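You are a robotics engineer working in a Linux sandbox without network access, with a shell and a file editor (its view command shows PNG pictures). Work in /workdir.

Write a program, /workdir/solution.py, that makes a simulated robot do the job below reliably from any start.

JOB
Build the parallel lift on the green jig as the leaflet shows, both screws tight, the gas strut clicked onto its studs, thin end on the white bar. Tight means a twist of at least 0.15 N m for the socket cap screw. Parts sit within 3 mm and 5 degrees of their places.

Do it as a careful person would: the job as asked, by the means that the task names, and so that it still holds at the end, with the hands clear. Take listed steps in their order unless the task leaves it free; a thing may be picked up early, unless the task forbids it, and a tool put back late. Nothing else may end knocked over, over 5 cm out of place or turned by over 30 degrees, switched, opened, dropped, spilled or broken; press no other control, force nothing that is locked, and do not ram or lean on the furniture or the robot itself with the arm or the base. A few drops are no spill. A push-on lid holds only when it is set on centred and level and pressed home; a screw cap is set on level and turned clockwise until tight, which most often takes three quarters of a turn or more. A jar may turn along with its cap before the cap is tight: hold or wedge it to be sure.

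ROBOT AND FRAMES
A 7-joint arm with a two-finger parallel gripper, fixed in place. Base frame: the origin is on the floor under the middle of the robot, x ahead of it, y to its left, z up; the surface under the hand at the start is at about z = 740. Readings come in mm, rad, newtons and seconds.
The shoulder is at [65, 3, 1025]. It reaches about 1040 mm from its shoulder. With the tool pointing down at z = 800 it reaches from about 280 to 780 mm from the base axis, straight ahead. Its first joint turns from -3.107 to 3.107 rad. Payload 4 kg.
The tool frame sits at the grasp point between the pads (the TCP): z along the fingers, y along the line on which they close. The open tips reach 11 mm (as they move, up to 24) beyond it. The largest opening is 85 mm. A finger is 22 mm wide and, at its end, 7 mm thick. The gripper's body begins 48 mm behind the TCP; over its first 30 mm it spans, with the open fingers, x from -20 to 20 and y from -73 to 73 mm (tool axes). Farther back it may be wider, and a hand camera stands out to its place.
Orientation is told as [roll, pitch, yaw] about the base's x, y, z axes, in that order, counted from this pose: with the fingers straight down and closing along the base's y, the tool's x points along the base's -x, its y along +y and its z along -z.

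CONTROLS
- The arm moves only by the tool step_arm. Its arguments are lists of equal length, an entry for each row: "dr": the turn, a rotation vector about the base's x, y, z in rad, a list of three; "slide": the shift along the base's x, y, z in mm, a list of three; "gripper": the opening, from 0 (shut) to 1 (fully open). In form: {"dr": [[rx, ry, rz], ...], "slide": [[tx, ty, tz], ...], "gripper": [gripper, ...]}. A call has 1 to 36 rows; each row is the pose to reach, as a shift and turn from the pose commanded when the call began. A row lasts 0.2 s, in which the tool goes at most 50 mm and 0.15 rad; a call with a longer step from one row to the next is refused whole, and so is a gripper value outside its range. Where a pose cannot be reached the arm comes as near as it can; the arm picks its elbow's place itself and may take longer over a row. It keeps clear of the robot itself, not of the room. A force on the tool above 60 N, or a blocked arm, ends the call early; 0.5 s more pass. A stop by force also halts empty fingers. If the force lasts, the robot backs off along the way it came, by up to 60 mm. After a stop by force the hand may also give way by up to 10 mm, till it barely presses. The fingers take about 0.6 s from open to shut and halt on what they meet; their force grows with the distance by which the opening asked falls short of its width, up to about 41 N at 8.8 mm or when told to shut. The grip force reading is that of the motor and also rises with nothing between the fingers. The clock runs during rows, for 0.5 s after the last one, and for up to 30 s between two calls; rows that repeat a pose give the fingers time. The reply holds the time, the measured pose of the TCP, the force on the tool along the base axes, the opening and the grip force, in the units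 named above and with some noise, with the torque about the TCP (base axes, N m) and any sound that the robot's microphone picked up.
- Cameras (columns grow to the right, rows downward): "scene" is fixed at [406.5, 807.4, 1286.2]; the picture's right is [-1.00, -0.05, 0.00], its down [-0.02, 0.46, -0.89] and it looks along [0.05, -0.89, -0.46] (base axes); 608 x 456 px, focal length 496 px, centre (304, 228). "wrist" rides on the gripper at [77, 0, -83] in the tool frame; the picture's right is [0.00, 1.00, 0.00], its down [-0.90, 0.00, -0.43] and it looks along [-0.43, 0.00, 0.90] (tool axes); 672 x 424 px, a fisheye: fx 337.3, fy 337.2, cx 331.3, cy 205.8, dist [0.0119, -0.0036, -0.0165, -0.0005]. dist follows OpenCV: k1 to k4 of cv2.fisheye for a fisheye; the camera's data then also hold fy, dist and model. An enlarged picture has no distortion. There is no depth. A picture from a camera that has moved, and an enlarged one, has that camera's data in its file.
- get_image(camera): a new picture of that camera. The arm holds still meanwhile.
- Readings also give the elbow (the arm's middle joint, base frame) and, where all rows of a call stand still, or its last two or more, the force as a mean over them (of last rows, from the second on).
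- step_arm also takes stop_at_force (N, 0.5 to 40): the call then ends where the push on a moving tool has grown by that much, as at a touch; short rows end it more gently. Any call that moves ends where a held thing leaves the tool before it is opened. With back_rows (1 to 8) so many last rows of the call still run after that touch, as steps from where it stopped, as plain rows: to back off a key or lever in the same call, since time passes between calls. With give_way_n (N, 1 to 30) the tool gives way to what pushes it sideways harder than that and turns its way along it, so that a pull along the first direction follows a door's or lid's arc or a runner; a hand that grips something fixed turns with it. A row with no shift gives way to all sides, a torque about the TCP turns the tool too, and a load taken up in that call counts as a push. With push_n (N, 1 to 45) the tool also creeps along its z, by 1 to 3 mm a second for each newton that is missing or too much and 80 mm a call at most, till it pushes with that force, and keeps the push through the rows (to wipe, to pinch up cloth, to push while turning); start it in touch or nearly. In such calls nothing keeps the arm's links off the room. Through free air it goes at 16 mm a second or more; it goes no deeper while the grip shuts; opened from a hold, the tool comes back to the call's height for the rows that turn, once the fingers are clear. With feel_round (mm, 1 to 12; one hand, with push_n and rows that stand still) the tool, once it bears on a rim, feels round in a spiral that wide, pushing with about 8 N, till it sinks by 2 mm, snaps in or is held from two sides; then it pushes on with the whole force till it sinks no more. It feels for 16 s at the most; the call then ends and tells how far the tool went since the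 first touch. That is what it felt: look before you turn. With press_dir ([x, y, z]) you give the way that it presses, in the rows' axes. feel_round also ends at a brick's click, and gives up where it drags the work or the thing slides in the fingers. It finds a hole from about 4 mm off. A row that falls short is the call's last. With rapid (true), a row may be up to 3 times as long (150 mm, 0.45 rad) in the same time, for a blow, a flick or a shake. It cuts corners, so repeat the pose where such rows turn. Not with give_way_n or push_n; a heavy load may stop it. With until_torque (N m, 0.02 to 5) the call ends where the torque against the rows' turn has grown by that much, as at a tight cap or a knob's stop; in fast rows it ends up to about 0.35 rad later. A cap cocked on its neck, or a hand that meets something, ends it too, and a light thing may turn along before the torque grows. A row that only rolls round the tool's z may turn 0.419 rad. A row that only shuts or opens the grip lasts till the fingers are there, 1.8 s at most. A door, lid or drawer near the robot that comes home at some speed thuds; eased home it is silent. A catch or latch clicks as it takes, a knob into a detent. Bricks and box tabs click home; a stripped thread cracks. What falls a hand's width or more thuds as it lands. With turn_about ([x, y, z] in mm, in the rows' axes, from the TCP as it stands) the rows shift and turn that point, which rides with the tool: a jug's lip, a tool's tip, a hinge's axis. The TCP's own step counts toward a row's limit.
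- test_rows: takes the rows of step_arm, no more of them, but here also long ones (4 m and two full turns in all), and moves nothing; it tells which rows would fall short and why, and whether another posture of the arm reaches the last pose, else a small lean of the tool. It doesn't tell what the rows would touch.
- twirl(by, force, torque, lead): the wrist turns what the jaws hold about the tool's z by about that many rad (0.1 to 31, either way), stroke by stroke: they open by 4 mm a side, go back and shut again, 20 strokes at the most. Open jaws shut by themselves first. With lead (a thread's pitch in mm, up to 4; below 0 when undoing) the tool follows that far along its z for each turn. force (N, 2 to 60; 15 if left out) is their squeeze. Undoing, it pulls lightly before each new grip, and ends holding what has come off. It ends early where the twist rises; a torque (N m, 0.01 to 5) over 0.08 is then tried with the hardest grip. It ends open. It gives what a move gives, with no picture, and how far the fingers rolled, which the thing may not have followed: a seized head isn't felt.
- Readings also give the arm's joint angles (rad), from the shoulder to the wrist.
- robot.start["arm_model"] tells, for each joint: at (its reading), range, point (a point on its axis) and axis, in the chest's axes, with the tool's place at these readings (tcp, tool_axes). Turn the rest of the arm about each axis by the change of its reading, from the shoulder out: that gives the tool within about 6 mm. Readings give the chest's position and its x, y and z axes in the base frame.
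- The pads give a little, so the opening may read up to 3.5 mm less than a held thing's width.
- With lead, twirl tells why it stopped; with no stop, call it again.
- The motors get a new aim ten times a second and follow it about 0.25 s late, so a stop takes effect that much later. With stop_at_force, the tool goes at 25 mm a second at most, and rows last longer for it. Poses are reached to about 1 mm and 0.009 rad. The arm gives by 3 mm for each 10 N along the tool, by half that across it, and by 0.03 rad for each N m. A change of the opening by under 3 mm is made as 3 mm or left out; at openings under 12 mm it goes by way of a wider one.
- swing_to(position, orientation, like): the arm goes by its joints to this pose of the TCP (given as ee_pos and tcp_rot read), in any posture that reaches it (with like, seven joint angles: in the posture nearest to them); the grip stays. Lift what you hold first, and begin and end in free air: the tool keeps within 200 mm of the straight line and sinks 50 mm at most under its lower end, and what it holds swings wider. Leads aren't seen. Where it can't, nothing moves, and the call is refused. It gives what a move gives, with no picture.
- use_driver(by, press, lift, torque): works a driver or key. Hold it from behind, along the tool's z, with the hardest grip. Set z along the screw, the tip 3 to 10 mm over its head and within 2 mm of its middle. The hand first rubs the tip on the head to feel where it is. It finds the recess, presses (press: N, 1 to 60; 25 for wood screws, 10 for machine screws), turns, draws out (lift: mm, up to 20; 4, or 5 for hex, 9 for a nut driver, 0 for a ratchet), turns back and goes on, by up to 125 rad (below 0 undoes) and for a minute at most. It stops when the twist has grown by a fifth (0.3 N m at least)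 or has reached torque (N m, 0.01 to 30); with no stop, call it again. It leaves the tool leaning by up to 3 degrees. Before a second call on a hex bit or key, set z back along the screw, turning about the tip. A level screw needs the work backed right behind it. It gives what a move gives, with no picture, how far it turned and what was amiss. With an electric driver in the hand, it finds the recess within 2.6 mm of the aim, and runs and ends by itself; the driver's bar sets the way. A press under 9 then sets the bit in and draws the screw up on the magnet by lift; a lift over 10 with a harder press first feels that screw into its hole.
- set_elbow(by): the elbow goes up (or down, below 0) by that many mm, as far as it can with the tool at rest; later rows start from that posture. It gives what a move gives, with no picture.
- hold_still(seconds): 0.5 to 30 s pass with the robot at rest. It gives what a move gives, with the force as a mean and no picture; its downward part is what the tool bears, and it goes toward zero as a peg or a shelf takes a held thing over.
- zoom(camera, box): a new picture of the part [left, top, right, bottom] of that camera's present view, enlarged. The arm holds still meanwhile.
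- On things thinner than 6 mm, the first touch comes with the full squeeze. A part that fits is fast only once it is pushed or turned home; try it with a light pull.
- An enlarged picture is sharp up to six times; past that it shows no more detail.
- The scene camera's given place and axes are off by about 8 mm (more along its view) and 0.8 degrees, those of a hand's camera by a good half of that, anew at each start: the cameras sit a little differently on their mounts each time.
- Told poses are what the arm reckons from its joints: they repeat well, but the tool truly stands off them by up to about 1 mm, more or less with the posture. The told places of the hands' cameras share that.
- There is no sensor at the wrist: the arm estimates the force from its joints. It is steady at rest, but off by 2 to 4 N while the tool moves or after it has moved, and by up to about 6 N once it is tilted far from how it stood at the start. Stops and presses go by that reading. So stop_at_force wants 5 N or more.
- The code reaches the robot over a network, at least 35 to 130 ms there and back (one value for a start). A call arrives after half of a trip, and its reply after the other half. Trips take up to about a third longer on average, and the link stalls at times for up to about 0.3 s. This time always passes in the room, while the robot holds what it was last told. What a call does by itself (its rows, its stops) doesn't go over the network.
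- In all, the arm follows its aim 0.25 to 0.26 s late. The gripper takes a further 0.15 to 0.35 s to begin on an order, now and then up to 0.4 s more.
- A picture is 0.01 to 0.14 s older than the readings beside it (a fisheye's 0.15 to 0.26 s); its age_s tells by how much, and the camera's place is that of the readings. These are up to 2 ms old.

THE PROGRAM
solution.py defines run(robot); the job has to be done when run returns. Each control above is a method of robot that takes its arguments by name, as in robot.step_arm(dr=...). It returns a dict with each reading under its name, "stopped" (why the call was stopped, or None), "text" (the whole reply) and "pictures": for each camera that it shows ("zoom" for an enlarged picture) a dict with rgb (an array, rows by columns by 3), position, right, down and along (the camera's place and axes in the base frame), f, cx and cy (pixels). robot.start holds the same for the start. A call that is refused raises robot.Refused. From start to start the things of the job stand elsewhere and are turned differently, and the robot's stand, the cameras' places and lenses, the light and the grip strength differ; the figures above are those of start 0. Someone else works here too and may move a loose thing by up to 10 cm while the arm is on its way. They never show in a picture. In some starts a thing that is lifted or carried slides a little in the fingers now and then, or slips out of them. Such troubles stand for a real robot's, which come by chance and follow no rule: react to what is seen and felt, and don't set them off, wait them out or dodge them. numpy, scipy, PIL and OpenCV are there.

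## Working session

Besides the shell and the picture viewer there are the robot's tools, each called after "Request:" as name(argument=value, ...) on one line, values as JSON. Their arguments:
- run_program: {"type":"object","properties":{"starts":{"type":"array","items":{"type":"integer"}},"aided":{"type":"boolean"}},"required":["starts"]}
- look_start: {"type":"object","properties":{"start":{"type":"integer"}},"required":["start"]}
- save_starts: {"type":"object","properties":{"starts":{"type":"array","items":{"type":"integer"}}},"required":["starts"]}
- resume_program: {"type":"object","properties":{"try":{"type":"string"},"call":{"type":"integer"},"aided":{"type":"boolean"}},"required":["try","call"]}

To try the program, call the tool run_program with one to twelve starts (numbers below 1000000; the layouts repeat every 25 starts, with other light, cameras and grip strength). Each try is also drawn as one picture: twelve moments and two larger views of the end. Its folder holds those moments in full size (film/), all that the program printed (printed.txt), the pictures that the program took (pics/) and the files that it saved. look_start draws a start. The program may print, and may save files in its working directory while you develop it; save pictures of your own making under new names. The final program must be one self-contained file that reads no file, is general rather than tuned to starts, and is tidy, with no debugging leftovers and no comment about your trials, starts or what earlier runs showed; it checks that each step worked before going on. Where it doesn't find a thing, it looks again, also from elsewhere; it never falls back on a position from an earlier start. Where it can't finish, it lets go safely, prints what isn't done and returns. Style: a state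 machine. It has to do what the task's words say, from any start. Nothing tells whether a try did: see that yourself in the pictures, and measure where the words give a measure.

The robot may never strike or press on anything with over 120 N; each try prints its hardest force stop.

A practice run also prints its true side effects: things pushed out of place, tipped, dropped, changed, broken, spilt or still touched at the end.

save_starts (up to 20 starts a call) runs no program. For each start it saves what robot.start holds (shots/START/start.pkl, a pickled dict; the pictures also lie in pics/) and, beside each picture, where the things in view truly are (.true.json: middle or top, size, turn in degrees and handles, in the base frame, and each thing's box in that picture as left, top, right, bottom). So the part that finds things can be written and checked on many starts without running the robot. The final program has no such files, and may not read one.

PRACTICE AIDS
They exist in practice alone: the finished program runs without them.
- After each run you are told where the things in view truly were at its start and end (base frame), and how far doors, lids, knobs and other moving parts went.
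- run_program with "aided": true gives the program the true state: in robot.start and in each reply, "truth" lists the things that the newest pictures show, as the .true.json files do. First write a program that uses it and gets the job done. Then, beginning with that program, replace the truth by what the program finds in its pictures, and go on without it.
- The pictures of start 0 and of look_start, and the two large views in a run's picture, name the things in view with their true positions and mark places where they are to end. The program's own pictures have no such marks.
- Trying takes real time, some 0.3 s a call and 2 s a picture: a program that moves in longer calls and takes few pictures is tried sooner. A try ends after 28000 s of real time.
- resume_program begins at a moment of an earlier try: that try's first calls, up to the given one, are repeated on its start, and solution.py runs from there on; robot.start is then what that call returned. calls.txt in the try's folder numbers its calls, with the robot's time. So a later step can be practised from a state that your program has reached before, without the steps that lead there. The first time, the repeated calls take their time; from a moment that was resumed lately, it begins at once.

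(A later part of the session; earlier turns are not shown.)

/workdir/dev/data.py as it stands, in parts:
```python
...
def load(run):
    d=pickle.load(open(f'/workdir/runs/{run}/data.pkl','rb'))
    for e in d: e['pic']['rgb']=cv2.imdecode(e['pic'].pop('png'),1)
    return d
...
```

```bash
cd /workdir; cat src/e_planner.py
```

```text
# ---------------------------------------------------------------------------------------
# Planning grasps and ways
# ---------------------------------------------------------------------------------------

PAD_HALF = 11.0
LEAST_GAP = 0.6
ROOMY = 7.0


class Grasp:
    """A tool pose in the frame of a thing; one that drags cannot lift it."""

    def __init__(self, tool, width, cost, drags):
        self.tool, self.width, self.cost, self.drags = tool, width, cost, drags


def pinches(rest, points, width, depths, pitches, rolls=(0,), headings=(0, np.pi), drags=False):
    """Grasps of a resting thing at points, the pads reaching down past them by a depth.

    Points and depths that come earlier in their lists are preferred.
    """
    found = []
    pitches = sorted({side * pitch for pitch in pitches for side in (1, -1)})
    for (i, point), (k, depth), pitch, roll, heading in itertools.product(
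            enumerate(points), enumerate(depths), pitches, rolls, headings):
        depth = (depth - (width / 2 + 10) * abs(np.sin(roll))) / np.cos(roll)
        sine, cosine = abs(np.sin(pitch)), np.cos(pitch)
        aside = max(0, PAD_HALF - depth / (sine + cosine)) * min(1, abs(pitch) / 0.7)
        bite = (depth - (PAD_HALF - aside) * sine) / cosine
        if bite > 2:
            axes = tool_axes(heading, pitch, roll)
            on_pad = np.array([-np.sign(pitch) * aside, 0, tip_reach(width) - bite])
            tool = inverse(rest) @ pose(apply(rest, point) - axes @ on_pad, axes)
            cost = 0.2 * i + 0.5 * k + 1.2 * abs(pitch) + 3 * abs(roll) + 0.3 * (pitch < 0)
            found.append(Grasp(tool, width, cost, drags))
    return sorted(found, key=lambda grasp: grasp.cost)


@functools.lru_cache(maxsize=None)
def grasps_of(shape, upright):
    flat, side = shape.rests[0], shape.rests[-1]
    if shape is DOWEL and upright:
        return pinches(flat, [EZ * 38], 10, [12], (0, 0.2, 0.4, 0.6), headings=[0])
    if shape is DOWEL:
        return pinches(side, [EZ * 33, EZ * 25], 10, [4.2], (0, 0.3, 0.7, 0.85))
    if shape is BUSH and upright:
        return pinches(flat, [EZ * 22.5], 22.8, [5.5, 9], (0, 0.2, 0.4, 0.6, 0.8), headings=[0])
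    if shape is BUSH:
        return pinches(side, [EZ * 22.5], 22.8, [9.5], (0, 0.3, 0.6, 0.75, 0.9))
    if shape is SCREW:
        return pinches(side, [EZ * 25], 13, [6.0], (0, 0.25, 0.5, 0.75, 0.84, 0.95), (0, 0.15, -0.15))
    if shape is PLATE:
        return pinches(flat, [(x, 0, 4) for x in (0, 12, -12, 30, -30, 44, -44)], 42, [6.5, 3.2],
                       (0, 0.15, 0.3, 0.45, 0.6, 0.75, 0.9, 1.05))
    if shape is STRUT:
        return (pinches(flat, [(x, 0, 8.5) for x in (-20, -8, -34, 2, -48)], 17, [7.4],
                        (0, 0.2, 0.4, 0.6, 0.8, 1.0), (0, 0.22, -0.22))
                + pinches(flat, [(x, 0, 8) for x in (-STRUT_SOCKET, STRUT_SOCKET)], 17.6, [6.5],
                          (0.5, 0.75, 1.0, 1.15), headings=np.arange(16) * np.pi / 8, drags=True))
    return pinches(flat, [(x, 0, 12) for x in (0, 12, -12, 26, -26)], 28, [9, 3.2], (0, 0.2, 0.4, 0.6))


def likenesses(shape, at):
    """The poses in which a shape looks just as it does at this one."""
    if shape.round_about_z and at[2, 2] > 0.9:
        return [at @ flat_pose(0, 0, 0, k * np.pi / 8) for k in range(16)]
    if shape is DOWEL:
        return [at, at @ pose(EZ * 50, rot(EX * np.pi))]
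    return [at, at @ flat_pose(0, 0, 0, np.pi)] if shape.spin < np.pi else [at]


class Stance:
    """How the hand stands at one end of a move: the thing's pose, and the opening there."""

    def __init__(self, cost=np.inf, at=None, opening=None):
        self.cost, self.at, self.opening = cost, at, opening


class Move:
    """A way to take a thing from one stance to another; final if that is its place."""

    def __init__(self, thing, grasp, source, target, final):
        self.thing, self.grasp, self.final = thing, grasp, final
        self.source, self.target = source, target
        self.cost = grasp.cost + source.cost + target.cost


def cheapest(options):
    options = [option for option in options if option and np.isfinite(option.cost)]
    return min(options, key=lambda option: option.cost, default=None)


class Planner:
    """Chooses grasps and ways that the arm reaches and that keep clear of the known things."""

    def __init__(self, hand):
        self.hand = hand
        self.things = []
        self.floor = TABLE_HEIGHT
        self.table = None

    def others(self, thing):
        return [other for other in self.things if other is not thing]

    def gap(self, balls, things, most=ROOMY):
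        for thing in things:
            most = thing.gap(*balls, most)
        return most

    def stance(self, shape, at, grasp, things):
        """The cost of holding a thing at a pose and of opening the fingers there."""
        tool = at @ grasp.tool
        strain = self.hand.strain(tool) + min(self.hand.strain(raised(tool, 45)), 1e9) / 2
        if strain > 50 or tool[2, 2] > -0.35:
            return Stance()
        shut = self.gap(self.hand.balls(tool, grasp.width), things)
        best = Stance()
        for play in (7, 4.5, 2.5) if shut >= LEAST_GAP else ():
            opening = grasp.width + 2 * play
            centres, radii = balls = self.hand.balls(tool, opening)
            gap = min(shut, self.gap(balls, things))
            if (gap >= LEAST_GAP and (centres[:, 2] - radii).min() > self.floor + 0.2
                    and self.gap(balls, [Thing(shape, at)]) > (-3 if grasp.drags else 1.5)):
                cost = strain + 2.5 * (1 - gap / ROOMY) ** 2 + 0.15 * (7 - play)
                best = cheapest([best, Stance(cost, at, opening)])
                if gap > 4.5:
                    break
        return best

    def best_stance(self, shape, poses, grasp, things):
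        best = Stance()
        strains = [self.hand.strain(at @ grasp.tool) for at in poses]
        for k in np.argsort(strains):
            if strains[k] < best.cost:
                best = cheapest([best, self.stance(shape, poses[k], grasp, things)]) or best
        return best

    def sources(self, thing, things, drags=False):
        """Each grasp by which a thing can be taken where it lies, with its stance."""
        poses = likenesses(thing.shape, thing.pose)
        for grasp in grasps_of(thing.shape, bool(thing.upright)):
            if grasp.drags == drags:
                stance = self.best_stance(thing.shape, poses, grasp, things)
                if np.isfinite(stance.cost):
                    yield grasp, stance

    def direct(self, thing, slot, things, targets):
        """The best move of a thing straight to its place; targets remembers the stances there."""
        best = None
        for grasp in grasps_of(thing.shape, bool(thing.upright)):
            if grasp.drags or best and grasp.cost > best.cost:
                continue
            if grasp not in targets:
                targets[grasp] = Stance()
                for k, short in enumerate(slot.release_heights):
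                    stance = self.best_stance(
                        thing.shape, likenesses(thing.shape, raised(slot.pose, short)), grasp, things)
                    stance.cost += 0.5 * k
                    targets[grasp] = cheapest([targets[grasp], stance]) or stance
            if grasp.cost + targets[grasp].cost < (best.cost if best else np.inf):
                source = self.best_stance(thing.shape, likenesses(thing.shape, thing.pose), grasp, things)
                best = cheapest([best, Move(thing, grasp, source, targets[grasp], True)])
        return best

    def free_poses(self, thing, things):
        """Poses in which a thing could lie on the bare table, within easy reach."""
        rest = thing.shape.rests[0 if thing.upright else -1]
        spots = []
        for radius, azimuth in itertools.product(range(380, 741, 40), np.arange(-1.1, 1.11, 0.07)):
            spot = self.hand.shoulder * [1, 1, 0] + radius * level(azimuth) + EZ * (self.floor + 8)
            edge = cv2.pointPolygonTest(self.table, (spot[0], spot[1]), True)
            room = min(edge, self.gap((spot[None], np.zeros(1)), things, thing.shape.radius + 70))
            if room > min(thing.shape.radius, 60) + 15:
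                spots.append((np.linalg.norm(spot - thing.centre) / 12 - room, tuple(spot)))
        chosen = []
        for _, spot in sorted(spots):
            if len(chosen) < 7 and all(np.linalg.norm(np.subtract(spot, c)) > 70 for c in chosen):
                chosen.append(spot)
        for spot, k in itertools.product(chosen, range(1 if thing.shape.round_about_z and thing.upright else 12)):
            at = flat_pose(0, 0, self.floor, k * np.pi / 6) @ rest
            laid = Thing(thing.shape, shifted(at, (spot - apply(at, thing.shape.centre)) * [1, 1, 0]))
            if self.gap((laid.shell, np.zeros(len(laid.shell))), things, 15) >= 15:
                yield laid

    def staging(self, thing, slot, things, targets, grasps=None):
        """A move that lays a thing down elsewhere, so that it can go to its place from there."""
        grasps = grasps or sorted(self.sources(thing, things), key=lambda p: p[0].cost + p[1].cost)[:12]
        onward = []
        for laid in self.free_poses(thing, things) if grasps else ():
            move = self.direct(laid, slot, things, targets) if slot else None
            if move or not slot:
                onward.append(((move.cost if move else 0)
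                               + np.linalg.norm(laid.centre - thing.centre) / 400, laid.pose))
        best = None
        for cost, at in sorted(onward, key=lambda option: option[0])[:30]:
            for grasp, source in grasps:
                if not best or cost + grasp.cost + source.cost < best.cost:
                    target = self.best_stance(thing.shape, likenesses(thing.shape, at), grasp, things)
                    target.cost += cost
                    best = cheapest([best, Move(thing, grasp, source, target, False)])
        return best

    def dragging(self, thing, things):
        """A move that draws a thing nearer along the table, and turns it towards the arm."""
        moves = []
        grasps = sorted(self.sources(thing, things, drags=True), key=lambda p: p[0].cost + p[1].cost)
        azimuth = self.hand.azimuth(thing.centre)
        for (grasp, source), pull, aside, turn in itertools.product(
                grasps[:3], (60, 110, 160), (-0.6, 0, 0.6), (-0.5, 0, 0.5)):
            held_at = apply(source.at @ grasp.tool, EZ * 20)
            at = (pose(held_at - pull * level(azimuth + aside)) @ flat_pose(0, 0, 0, turn)
                  @ pose(-held_at) @ source.at)
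            target = self.stance(thing.shape, at, grasp, things)
            if np.isfinite(target.cost) and self.is_free(
                    self.hand.way(source.at @ grasp.tool, at @ grasp.tool, 15), target.opening,
                    Thing(thing.shape, inverse(grasp.tool)), things, 4):
                centre = apply(at, thing.shape.centre)
                target.cost += (self.hand.polar(pose(centre))[0] / 30
                                + 3 * abs(np.sin(bearing(at[:3, 0]) - self.hand.azimuth(centre))))
                moves.append(Move(thing, grasp, source, target, False))
        return cheapest(moves)

    def next_move(self, parts, slot):
        """The best move towards filling a slot with one of the parts."""
        targets = {part: {} for part in parts}
        move = cheapest(self.direct(part, slot, self.others(part), targets[part]) for part in parts)
        if move and move.cost < 5:
            return move
        staged = cheapest(self.staging(part, slot, self.others(part), targets[part]) for part in parts)
        if staged:
            staged.cost += 1
        return cheapest([move, staged]) or cheapest(self.dragging(p, self.others(p)) for p in parts)

    def is_free(self, poses, opening, load, things, margin):
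        """Whether the arm reaches the poses, with the hand and its load clear of the things."""
        if any(np.isinf(self.hand.strain(tool)) for tool in poses):
            return False
        for tool in poses:
            centres, radii = self.hand.balls(tool, opening)
            if load:
                shell = apply(tool, load.shell)
                centres, radii = np.vstack([centres, shell]), np.r_[radii, np.zeros(len(shell))]
            if self.gap((centres, radii), things, margin) < margin:
                return False
        return True

    def lowest(self, tool, opening, load):
        centres, radii = self.hand.balls(tool, opening)
        return min((centres[:, 2] - radii).min(), apply(tool, load.shell)[:, 2].min() if load else np.inf)

    def stations(self, end, opening, load):
        """Poses by way of which the tool gets to the end: up, across and down."""
        hand = self.hand
        if self.lowest(hand.pose, opening, load) > self.floor + 70 < self.lowest(end, opening, load):
            if self.is_free(hand.way(hand.pose, end, 25), opening, load, self.things, 12):
                return [end]
        for height, pull in sorted(itertools.product((76, 100, 130, 170, 220, 290), (0, 40, 100, 180, 280)),
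                                   key=sum):
            ends = []
            for tool in (hand.pose, end):
                rise = max(0, self.floor + height - self.lowest(tool, opening, load))
                clear = max(0, min(rise, self.floor + 68 - self.lowest(tool, opening, load)))
                inward = min(pull, max(0, hand.polar(tool)[0] - 430))
                ends.append((raised(tool, clear if inward else rise),
                             shifted(tool, EZ * rise - inward * level(hand.azimuth(tool[:3, 3])))))
            high = [*ends[0], *ends[1][::-1]]
            across = [step for a, b in zip(high, high[1:]) for step in hand.way(a, b, 25)]
            if self.is_free(across[1:-1], opening, load, self.things, 6):
                return [t for t, after in zip(high, high[1:] + [end]) if not np.allclose(t, after)] + [end]
        return None

    def vantages(self, points, axes, distance, opening, load, lens):
        """Poses from which the camera sees the points, the steepest and least changed first."""
        target = points.mean(axis=0)
        outward = np.cross(level(self.hand.azimuth(target)), EZ)
        options = []
        for lean, scale, slant, side in itertools.product(
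                (0, 0.15, -0.15, 0.3, -0.3, 0.5, 0.75), (1, 0.85, 1.25), (0.08, 0.2, 0.32, 0.44, 0.54),
                (0, 0.2, -0.2, 0.4, -0.4)):
            leaning = rot(outward * lean) @ axes
            sight = leaning @ unit(np.array([-np.tan(slant), np.tan(side), 1]))
            tool = pose(target - scale * distance * sight - leaning @ CAMERA_MOUNT[:3, 3], leaning)
            cost = 3 * np.arccos(-sight[2]) + 4 * abs(lean) + abs(scale - 1) + self.hand.strain(tool) / 2
            options.append((cost, tool))
        for cost, tool in sorted(options, key=lambda option: option[0]):
            if np.isinf(cost):
                return
            pixels = fisheye_pixels(tool @ CAMERA_MOUNT, lens, points)
            if pixels.min() < 22 or pixels[:, 0].max() > 640 or pixels[:, 1].max() > 255:
                continue
            rays = np.linspace(points, apply(tool, CAMERA_MOUNT[:3, 3]), 40)[5:].reshape(-1, 3)
            hiding = [t for t in self.things if t.shape in (KEY, LEAFLET)]
            hiding += [Thing(load.shape, tool @ load.pose)] if load else []
            if (self.gap((rays, np.zeros(len(rays))), hiding) > 3
                    and self.lowest(tool, opening, load) > self.floor + 30
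                    and self.is_free([tool], opening, load, self.things, 9)):
                yield tool

    def poke(self, point, radius, opening):
        """The pose in which the finger tips lie on a level disc round a point."""
        options = []
        for k, pitch in itertools.product(range(-5, 6), (0, 0.1, 0.2, 0.3)):
            heading = self.hand.azimuth(point) + k * np.pi / 8
            axes = rot(np.cross(level(self.hand.azimuth(point)), EZ) * pitch) @ tool_axes(heading)
            tool = pose(point + EZ * radius * np.tan(pitch) - axes[:, 2] * tip_reach(opening), axes)
            cost = self.hand.strain(tool) + self.hand.strain(raised(tool, 40)) / 2 + 4 * pitch + 0.1 * abs(k)
            if np.isfinite(cost):
                gap = self.gap(self.hand.balls(raised(tool, 4), opening), self.things, 3.5)
                options.append(Stance(cost + 3.5 - gap, tool))
        best = cheapest(options)
        if not best:
            raise Trouble("the finger tips cannot reach a place that has to be pressed")
        return best.at
```

```bash
cd /workdir; cat dev/lib.py dev/data.py dev/collect.py dev/t2.py dev/t3.py; ls dev; python3 -c "
import json
d=json.load(open('shots/0/pics/000_scene.true.json'))
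print(d.keys())
for t in d['things']: print(t)
"
```

```text
import glob,sys,time
sys.path.insert(0,'/workdir/dev')
from data import *
exec(''.join(open(f).read() for f in sorted(glob.glob('/workdir/src/*.py'))))
np.set_printoptions(precision=2,suppress=True,linewidth=200)
RUNS=['019_start13']+['020_start%d'%i for i in (0,1,2,4,8,14)]
def views_of(d,corr=np.eye(4)):
    T=table_colour([e['pic'] for e in d if e['tag']=='survey'])
    for e in d: e['view']=View(e['pic'],e['pose'],e['opening'],T,corr); e['view'].rgb=e['pic']['rgb']
    return T
def draw(view,things,others=(),crop=None,up=1):
    im=np.clip(view.rgb*1.2,0,255).astype(np.uint8); o=np.zeros(2)
    if crop is not None:
        uv=view.project(crop.corners); c=(uv.max(0)+uv.min(0))/2; h=np.ptp(uv,axis=0).max()*.6+6; o=c-h; up=400/(2*h)
        im=cv2.warpAffine(im,np.array([[up,0,-o[0]*up],[0,up,-o[1]*up]]),(400,400),flags=cv2.INTER_CUBIC)
    for t in things:
        for p in (Outline(t,view,others).uv-o)*up: cv2.circle(im,(int(p[0]*16),int(p[1]*16)),10,(255,0,255),-1,cv2.LINE_AA,4)
    return im
import pickle,glob,cv2,numpy as np
def load(run):
    d=pickle.load(open(f'/workdir/runs/{run}/data.pkl','rb'))
    for e in d: e['pic']['rgb']=cv2.imdecode(e['pic'].pop('png'),1)
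    return d
def sheet(ims,out='/tmp/a.png',cols=5,size=320):
    ims=[cv2.resize(i,(size,int(size*i.shape[0]/i.shape[1])),interpolation=cv2.INTER_AREA) for i in ims]
    h=max(i.shape[0] for i in ims); rows=-(-len(ims)//cols); M=np.zeros((rows*h,cols*size,3),np.uint8)
    for k,i in enumerate(ims): M[k//cols*h:k//cols*h+i.shape[0],k%cols*size:k%cols*size+size]=i
    cv2.imwrite(out,M[...,::-1])

import pickle
def run(robot):
    H=Hand(robot); out=[]
    def vantage(T,R,d,slant):
        return pose(np.array(T)-d*(R@[-np.sin(slant),0,np.cos(slant)])-R@CAMERA_MOUNT[:3,3],R)
    def shot(tag,box,**kw):
        o=robot.zoom(camera='wrist',box=[int(b) for b in box])
        p=o['pictures']['zoom']; q={k:v for k,v in p.items() if k!='rgb'}; q['png']=cv2.imencode('.png',p['rgb'])[1]
        out.append(dict(tag=tag,pic=q,truth=o.get('truth'),pose=H.pose.copy(),opening=H.opening,joints=H.joints,**kw)); return p
    def around(T,rad):
        c=apply(inverse(H.pose@CAMERA_MOUNT),T); r=np.hypot(c[0],c[1]); uv=np.array([331.3,205.8])+337.3*np.arctan2(r,c[2])*c[:2]/r
        h=min(211,337.3*np.arctan(rad/np.linalg.norm(c))); uv=np.clip(uv,[h,h],[672-h,424-h]); return [*(uv-h),*(uv+h)]
    def cam_at(r,az,z,pitch):
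        R=tool_axes(az,pitch); return pose(H.shoulder*[1,1,0]+r*level(az)+EZ*z-R@CAMERA_MOUNT[:3,3],R)
    H.swing(cam_at(500,0,1220,.44)); G=[]; truth={}
    for r,az,pi in [(370,a,.44) for a in (-.95,-.32,.32,.95)]+[(640,a,.64) for a in (.95,.48,0,-.48,-.95)]:
        H.go(cam_at(r,az,1180,pi)); p=shot('survey',[166,5,496,335])
        for t in out[-1]['truth']: truth[(t['name'],tuple(t['centre']))]=t
        a=p['rgb'].astype(float); g=((a[...,1]>a[...,0]*1.08)&(a[...,1]>a[...,2]*1.02)&(a[...,1]>40)).astype(np.uint8)
        g=cv2.morphologyEx(g,cv2.MORPH_OPEN,np.ones((5,5)));n,l,st,c=cv2.connectedComponentsWithStats(g)
        if n>1:
            k=1+st[1:,4].argmax(); v,u=np.nonzero(l==k); d=np.array(p['along'])+((u-p['cx'])/p['f'])[:,None]*p['right']+((v-p['cy'])/p['f'])[:,None]*p['down']
            G.append((len(v),p['position']+d*((748-p['position'][2])/d[:,2])[:,None]))
    P=max(G,key=lambda g:g[0])[1]; J=np.r_[cv2.minAreaRect(P[:,:2].astype(np.float32))[0],750]
    def visit(tag,T,h,pi,ro,d,rad,slant,**kw):
        T=np.array(T,float); t=vantage(T,tool_axes(h,pi,ro),d,slant)
        for k in range(16):
            if H.strain(t)<1.5: break
            ax=np.cross(level(H.azimuth(T)),EZ)*.08; t=pose(T)@pose(axes=rot(ax))@pose(-T)@t
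        else: return
        try:
            up=lambda t:raised(t,max(0,930-t[2,3]))
            H.go(up(H.pose),up(t),t); shot(tag,around(T,rad),**kw)
        except Trouble as e: print(e,tag)
    H.go(vantage(J,tool_axes(H.azimuth(J),.44),400,.44)); shot('jig',around(J,230))
    for off,h,pi,ro,d,sl in (((38,124),0,0.0,0,200,.2),((38,124),0,.7,0,220,.44),((38,124),1.5,0,-.2,220,.3),((-38,-124),0,0,0,200,.2),((-38,-124),-1.5,0,.2,220,.3),((-38,-124),1.9,0,0,220,.3)):
        T=J+[*off,20]; visit('cal',T,H.azimuth(T)+h,pi,ro,d,85,sl)
    seen={}
    for (n,c),t in sorted(truth.items(),key=lambda kv:kv[0][1][1]):
        seen[n]=seen.get(n,0)+1; az=H.azimuth(np.array(c,float))
        if 'dowel' in n and seen[n] in(1,3): visit('dowel',[*c[:2],794],az,0,0,190,45,.2,about=t)
        if 'bush' in n and 'board' not in n or 'screw' in n: visit('small',c,az,0,0,200,45,.2,about=t)
        if 'screw' in n and seen[n]==1: visit('small',c,az,.8,0,200,45,.5,about=t)
        if n=='lift side plate' and seen[n]==1 or 'strut' in n: visit('mid',c,az,0,0,240,110,.3,about=t)
        if 'bar' in n:
            h=np.radians(t['yaw']); h=az+(h-az+np.pi/2)%np.pi-np.pi/2; visit('bar',c,h,0,0,330,190,.4,about=t)
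    pickle.dump(out,open('data.pkl','wb'))
from lib import *
C={}
for r in RUNS:
    d=load(r); T=views_of(d); S=[e['view'] for e in d if e['tag']=='survey']; t0=time.time()
    c=candidates(JIG,np.eye(4),740,S,(600,0),np.array([450,700]),3,[])
    v=[e['view'] for e in d if e['tag']=='jig']
    J=max([fit(t,v,25,freedoms(t,(EX,EY,EZ))) for t in (c[0],reversed_thing(c[0]))],key=lambda t:t.sharpness)
    J.pose[2,3]=740
    sg=[sight_jig(J,e['view']) for e in d if e['tag'] in('jig','cal')]
    for hd in (100,.3):
        corr,at,res=calibrate(J,sum(sg,[]),hd)
        print(r,[len(s) for s in sg],corr[:3,3],rotvec(corr[:3,:3])*1000,at[:3,3],round(np.degrees(bearing(at[:3,0])),2),round(res,3),round(time.time()-t0,1))
    C[r]=(corr,at)
    E=[]
    for s in sg:
        e=[]
        for v,p,uv in s:
            v.camera=v.told@corr; X=apply(at,p); dd=v.camera[:3,:3]@np.r_[(uv-v.middle)/v.f,1]; e.append((v.eye+dd*(X[2]-v.eye[2])/dd[2]-X)[:2])
        E.append(np.mean(e,0) if e else np.zeros(2))
    print('    ',*E)
pickle.dump(C,open('cal.pkl','wb'))
from lib import *
C=pickle.load(open('cal.pkl','rb'))
NAMES={LEAFLET:'leaflet',KEY:'hex key',PLATE:'lift side',DOWEL_BOARD:'pin and',PLATE_REST:'plate rest',KEY_BOARD:'zzz',WHITE_BAR:'studded',PLAIN_BAR:'plain',STRUT:'strut',BUSH:'flanged',DOWEL:'dowel',SCREW:'screw'}
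W={}
for r in [RUNS[int(a)] for a in sys.argv[1]]:
    d=load(r); views_of(d,C[r][0]); S=[e['view'] for e in d if e['tag'] in('survey','jig')]
    truth={(t['name'],tuple(t['centre'])):t for e in d for t in e['truth']}.values()
    known=[Thing(JIG,C[r][1])]; print(r); tab=table_outline(S,known[0])
    for sh,n,fl in ((WHITE_BAR,1,740),(LEAFLET,1,740),(KEY,1,740),(PLATE,2,756),(DOWEL_BOARD,1,740),(PLATE_REST,1,740),(KEY_BOARD,1,740),(PLAIN_BAR,1,740),(STRUT,1,740),(BUSH,4,740),(DOWEL,4,744),(SCREW,2,740)):
        t0=time.time(); F=find(sh,S,(660,0),np.array([450,750]),[fl],known,n,tab); known+=F[:n]; o=''
        for t in F[:n+1]:
            e=min([np.array(x['centre'])-t.centre for x in truth if NAMES[sh] in x['name']]+[np.ones(3)*99],key=np.linalg.norm)
            o+=' [%d %d %d e%s]'%(100*t.match,100*t.score,100*t.sharpness,np.round(e[:2]).astype(int) if np.linalg.norm(e[:2])>2 else '')
        print('  ',sh.name,o)
    W[r]=[(t.shape.name,t.pose) for t in known]
    pickle.dump(W[r],open(f'world_{r}.pkl','wb'))
sheet([draw(v,known,known) for v in S[:4]+S[5:9]],cols=4,size=420)
arm2.py
base.py
cal.pkl
collect.py
data.py
lib.py
meas.py
meas2.py
r3.sh
t1.py
t2.py
t3.py
t4.py
t5.py
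t6.py
t7.py
world_019_start13.pkl
world_020_start0.pkl
world_020_start1.pkl
world_020_start14.pkl
world_020_start2.pkl
world_020_start4.pkl
world_020_start8.pkl
dict_keys(['time_s', 'things'])
{'name': 'ground pivot dowel', 'centre': [428.0, 203.0, 769.0], 'size': [10.0, 10.0, 50.0], 'yaw': -86.0, 'tilt': 0, 'foot_top_z': [744.0, 794.0], 'box': [310, 335, 317, 359]}
{'name': 'flanged bush', 'centre': [686.0, -3.0, 753.0], 'size': [23.0, 23.0, 25.0], 'yaw': -159.0, 'tilt': 0, 'foot_top_z': [740.0, 765.0], 'box': [183, 272, 195, 287]}
{'name': 'ground pivot dowel', 'centre': [432.0, 153.0, 769.0], 'size': [10.0, 10.0, 50.0], 'yaw': -86.0, 'tilt': 0, 'foot_top_z': [744.0, 794.0], 'box': [310, 315, 316, 336]}
{'name': 'flanged bush', 'centre': [401.0, 275.0, 753.0], 'size': [23.0, 23.0, 25.0], 'yaw': 113.0, 'tilt': 0, 'foot_top_z': [740.0, 765.0], 'box': [321, 380, 337, 402]}
{'name': 'ground pivot dowel', 'centre': [435.0, 103.0, 769.0], 'size': [10.0, 10.0, 50.0], 'yaw': -86.0, 'tilt': 0, 'foot_top_z': [744.0, 794.0], 'box': [309, 298, 315, 319]}
{'name': 'flanged bush', 'centre': [378.0, -45.0, 753.0], 'size': [23.0, 23.0, 25.0], 'yaw': -4.0, 'tilt': 0, 'foot_top_z': [740.0, 765.0], 'box': [339, 267, 350, 282]}
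{'name': 'ground pivot dowel', 'centre': [439.0, 53.0, 769.0], 'size': [10.0, 10.0, 50.0], 'yaw': -86.0, 'tilt': 0, 'foot_top_z': [744.0, 794.0], 'box': [309, 282, 315, 303]}
{'name': 'flanged bush', 'centre': [419.0, -20.0, 753.0], 'size': [23.0, 23.0, 25.0], 'yaw': 174.0, 'tilt': 0, 'foot_top_z': [740.0, 765.0], 'box': [318, 273, 329, 288]}
{'name': 'plain lift bar', 'centre': [418.0, -200.0, 750.0], 'size': [288.0, 28.0, 20.0], 'yaw': -90.0, 'tilt': 0, 'foot_top_z': [740.0, 760.0], 'box': [318, 210, 334, 276]}
{'name': 'studded lift bar', 'centre': [696.0, 156.0, 760.0], 'size': [288.0, 28.0, 39.0], 'yaw': 54.0, 'tilt': 0, 'foot_top_z': [740.0, 779.0], 'box': [75, 290, 224, 384]}
{'name': 'lift side plate', 'centre': [572.0, -500.0, 760.0], 'size': [42.0, 128.0, 8.0], 'yaw': -14.0, 'tilt': 0, 'foot_top_z': [756.0, 764.0], 'box': [262, 176, 289, 195]}
{'name': 'lift side plate', 'centre': [642.0, -518.0, 760.0], 'size': [42.0, 128.0, 8.0], 'yaw': -14.0, 'tilt': 0, 'foot_top_z': [756.0, 764.0], 'box': [238, 173, 266, 192]}
{'name': 'socket cap screw', 'centre': [380.0, -375.0, 745.0], 'size': [13.0, 13.0, 28.0], 'yaw': 148.0, 'tilt': 81, 'foot_top_z': [735.0, 755.0], 'box': [337, 208, 348, 213]}
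{'name': 'socket cap screw', 'centre': [436.0, -399.0, 745.0], 'size': [13.0, 13.0, 28.0], 'yaw': -163.0, 'tilt': 81, 'foot_top_z': [735.0, 755.0], 'box': [317, 202, 326, 209]}
{'name': 'short gas strut', 'centre': [612.0, -373.0, 749.0], 'size': [172.0, 18.0, 18.0], 'yaw': 0.0, 'tilt': 0, 'foot_top_z': [740.0, 758.0], 'box': [223, 202, 288, 208]}
{'name': 'pin and bush board', 'centre': [461.0, 130.0, 747.0], 'size': [200.0, 110.0, 14.0], 'yaw': -86.0, 'tilt': 0, 'foot_top_z': [740.0, 754.0], 'box': [260, 293, 330, 374]}
```

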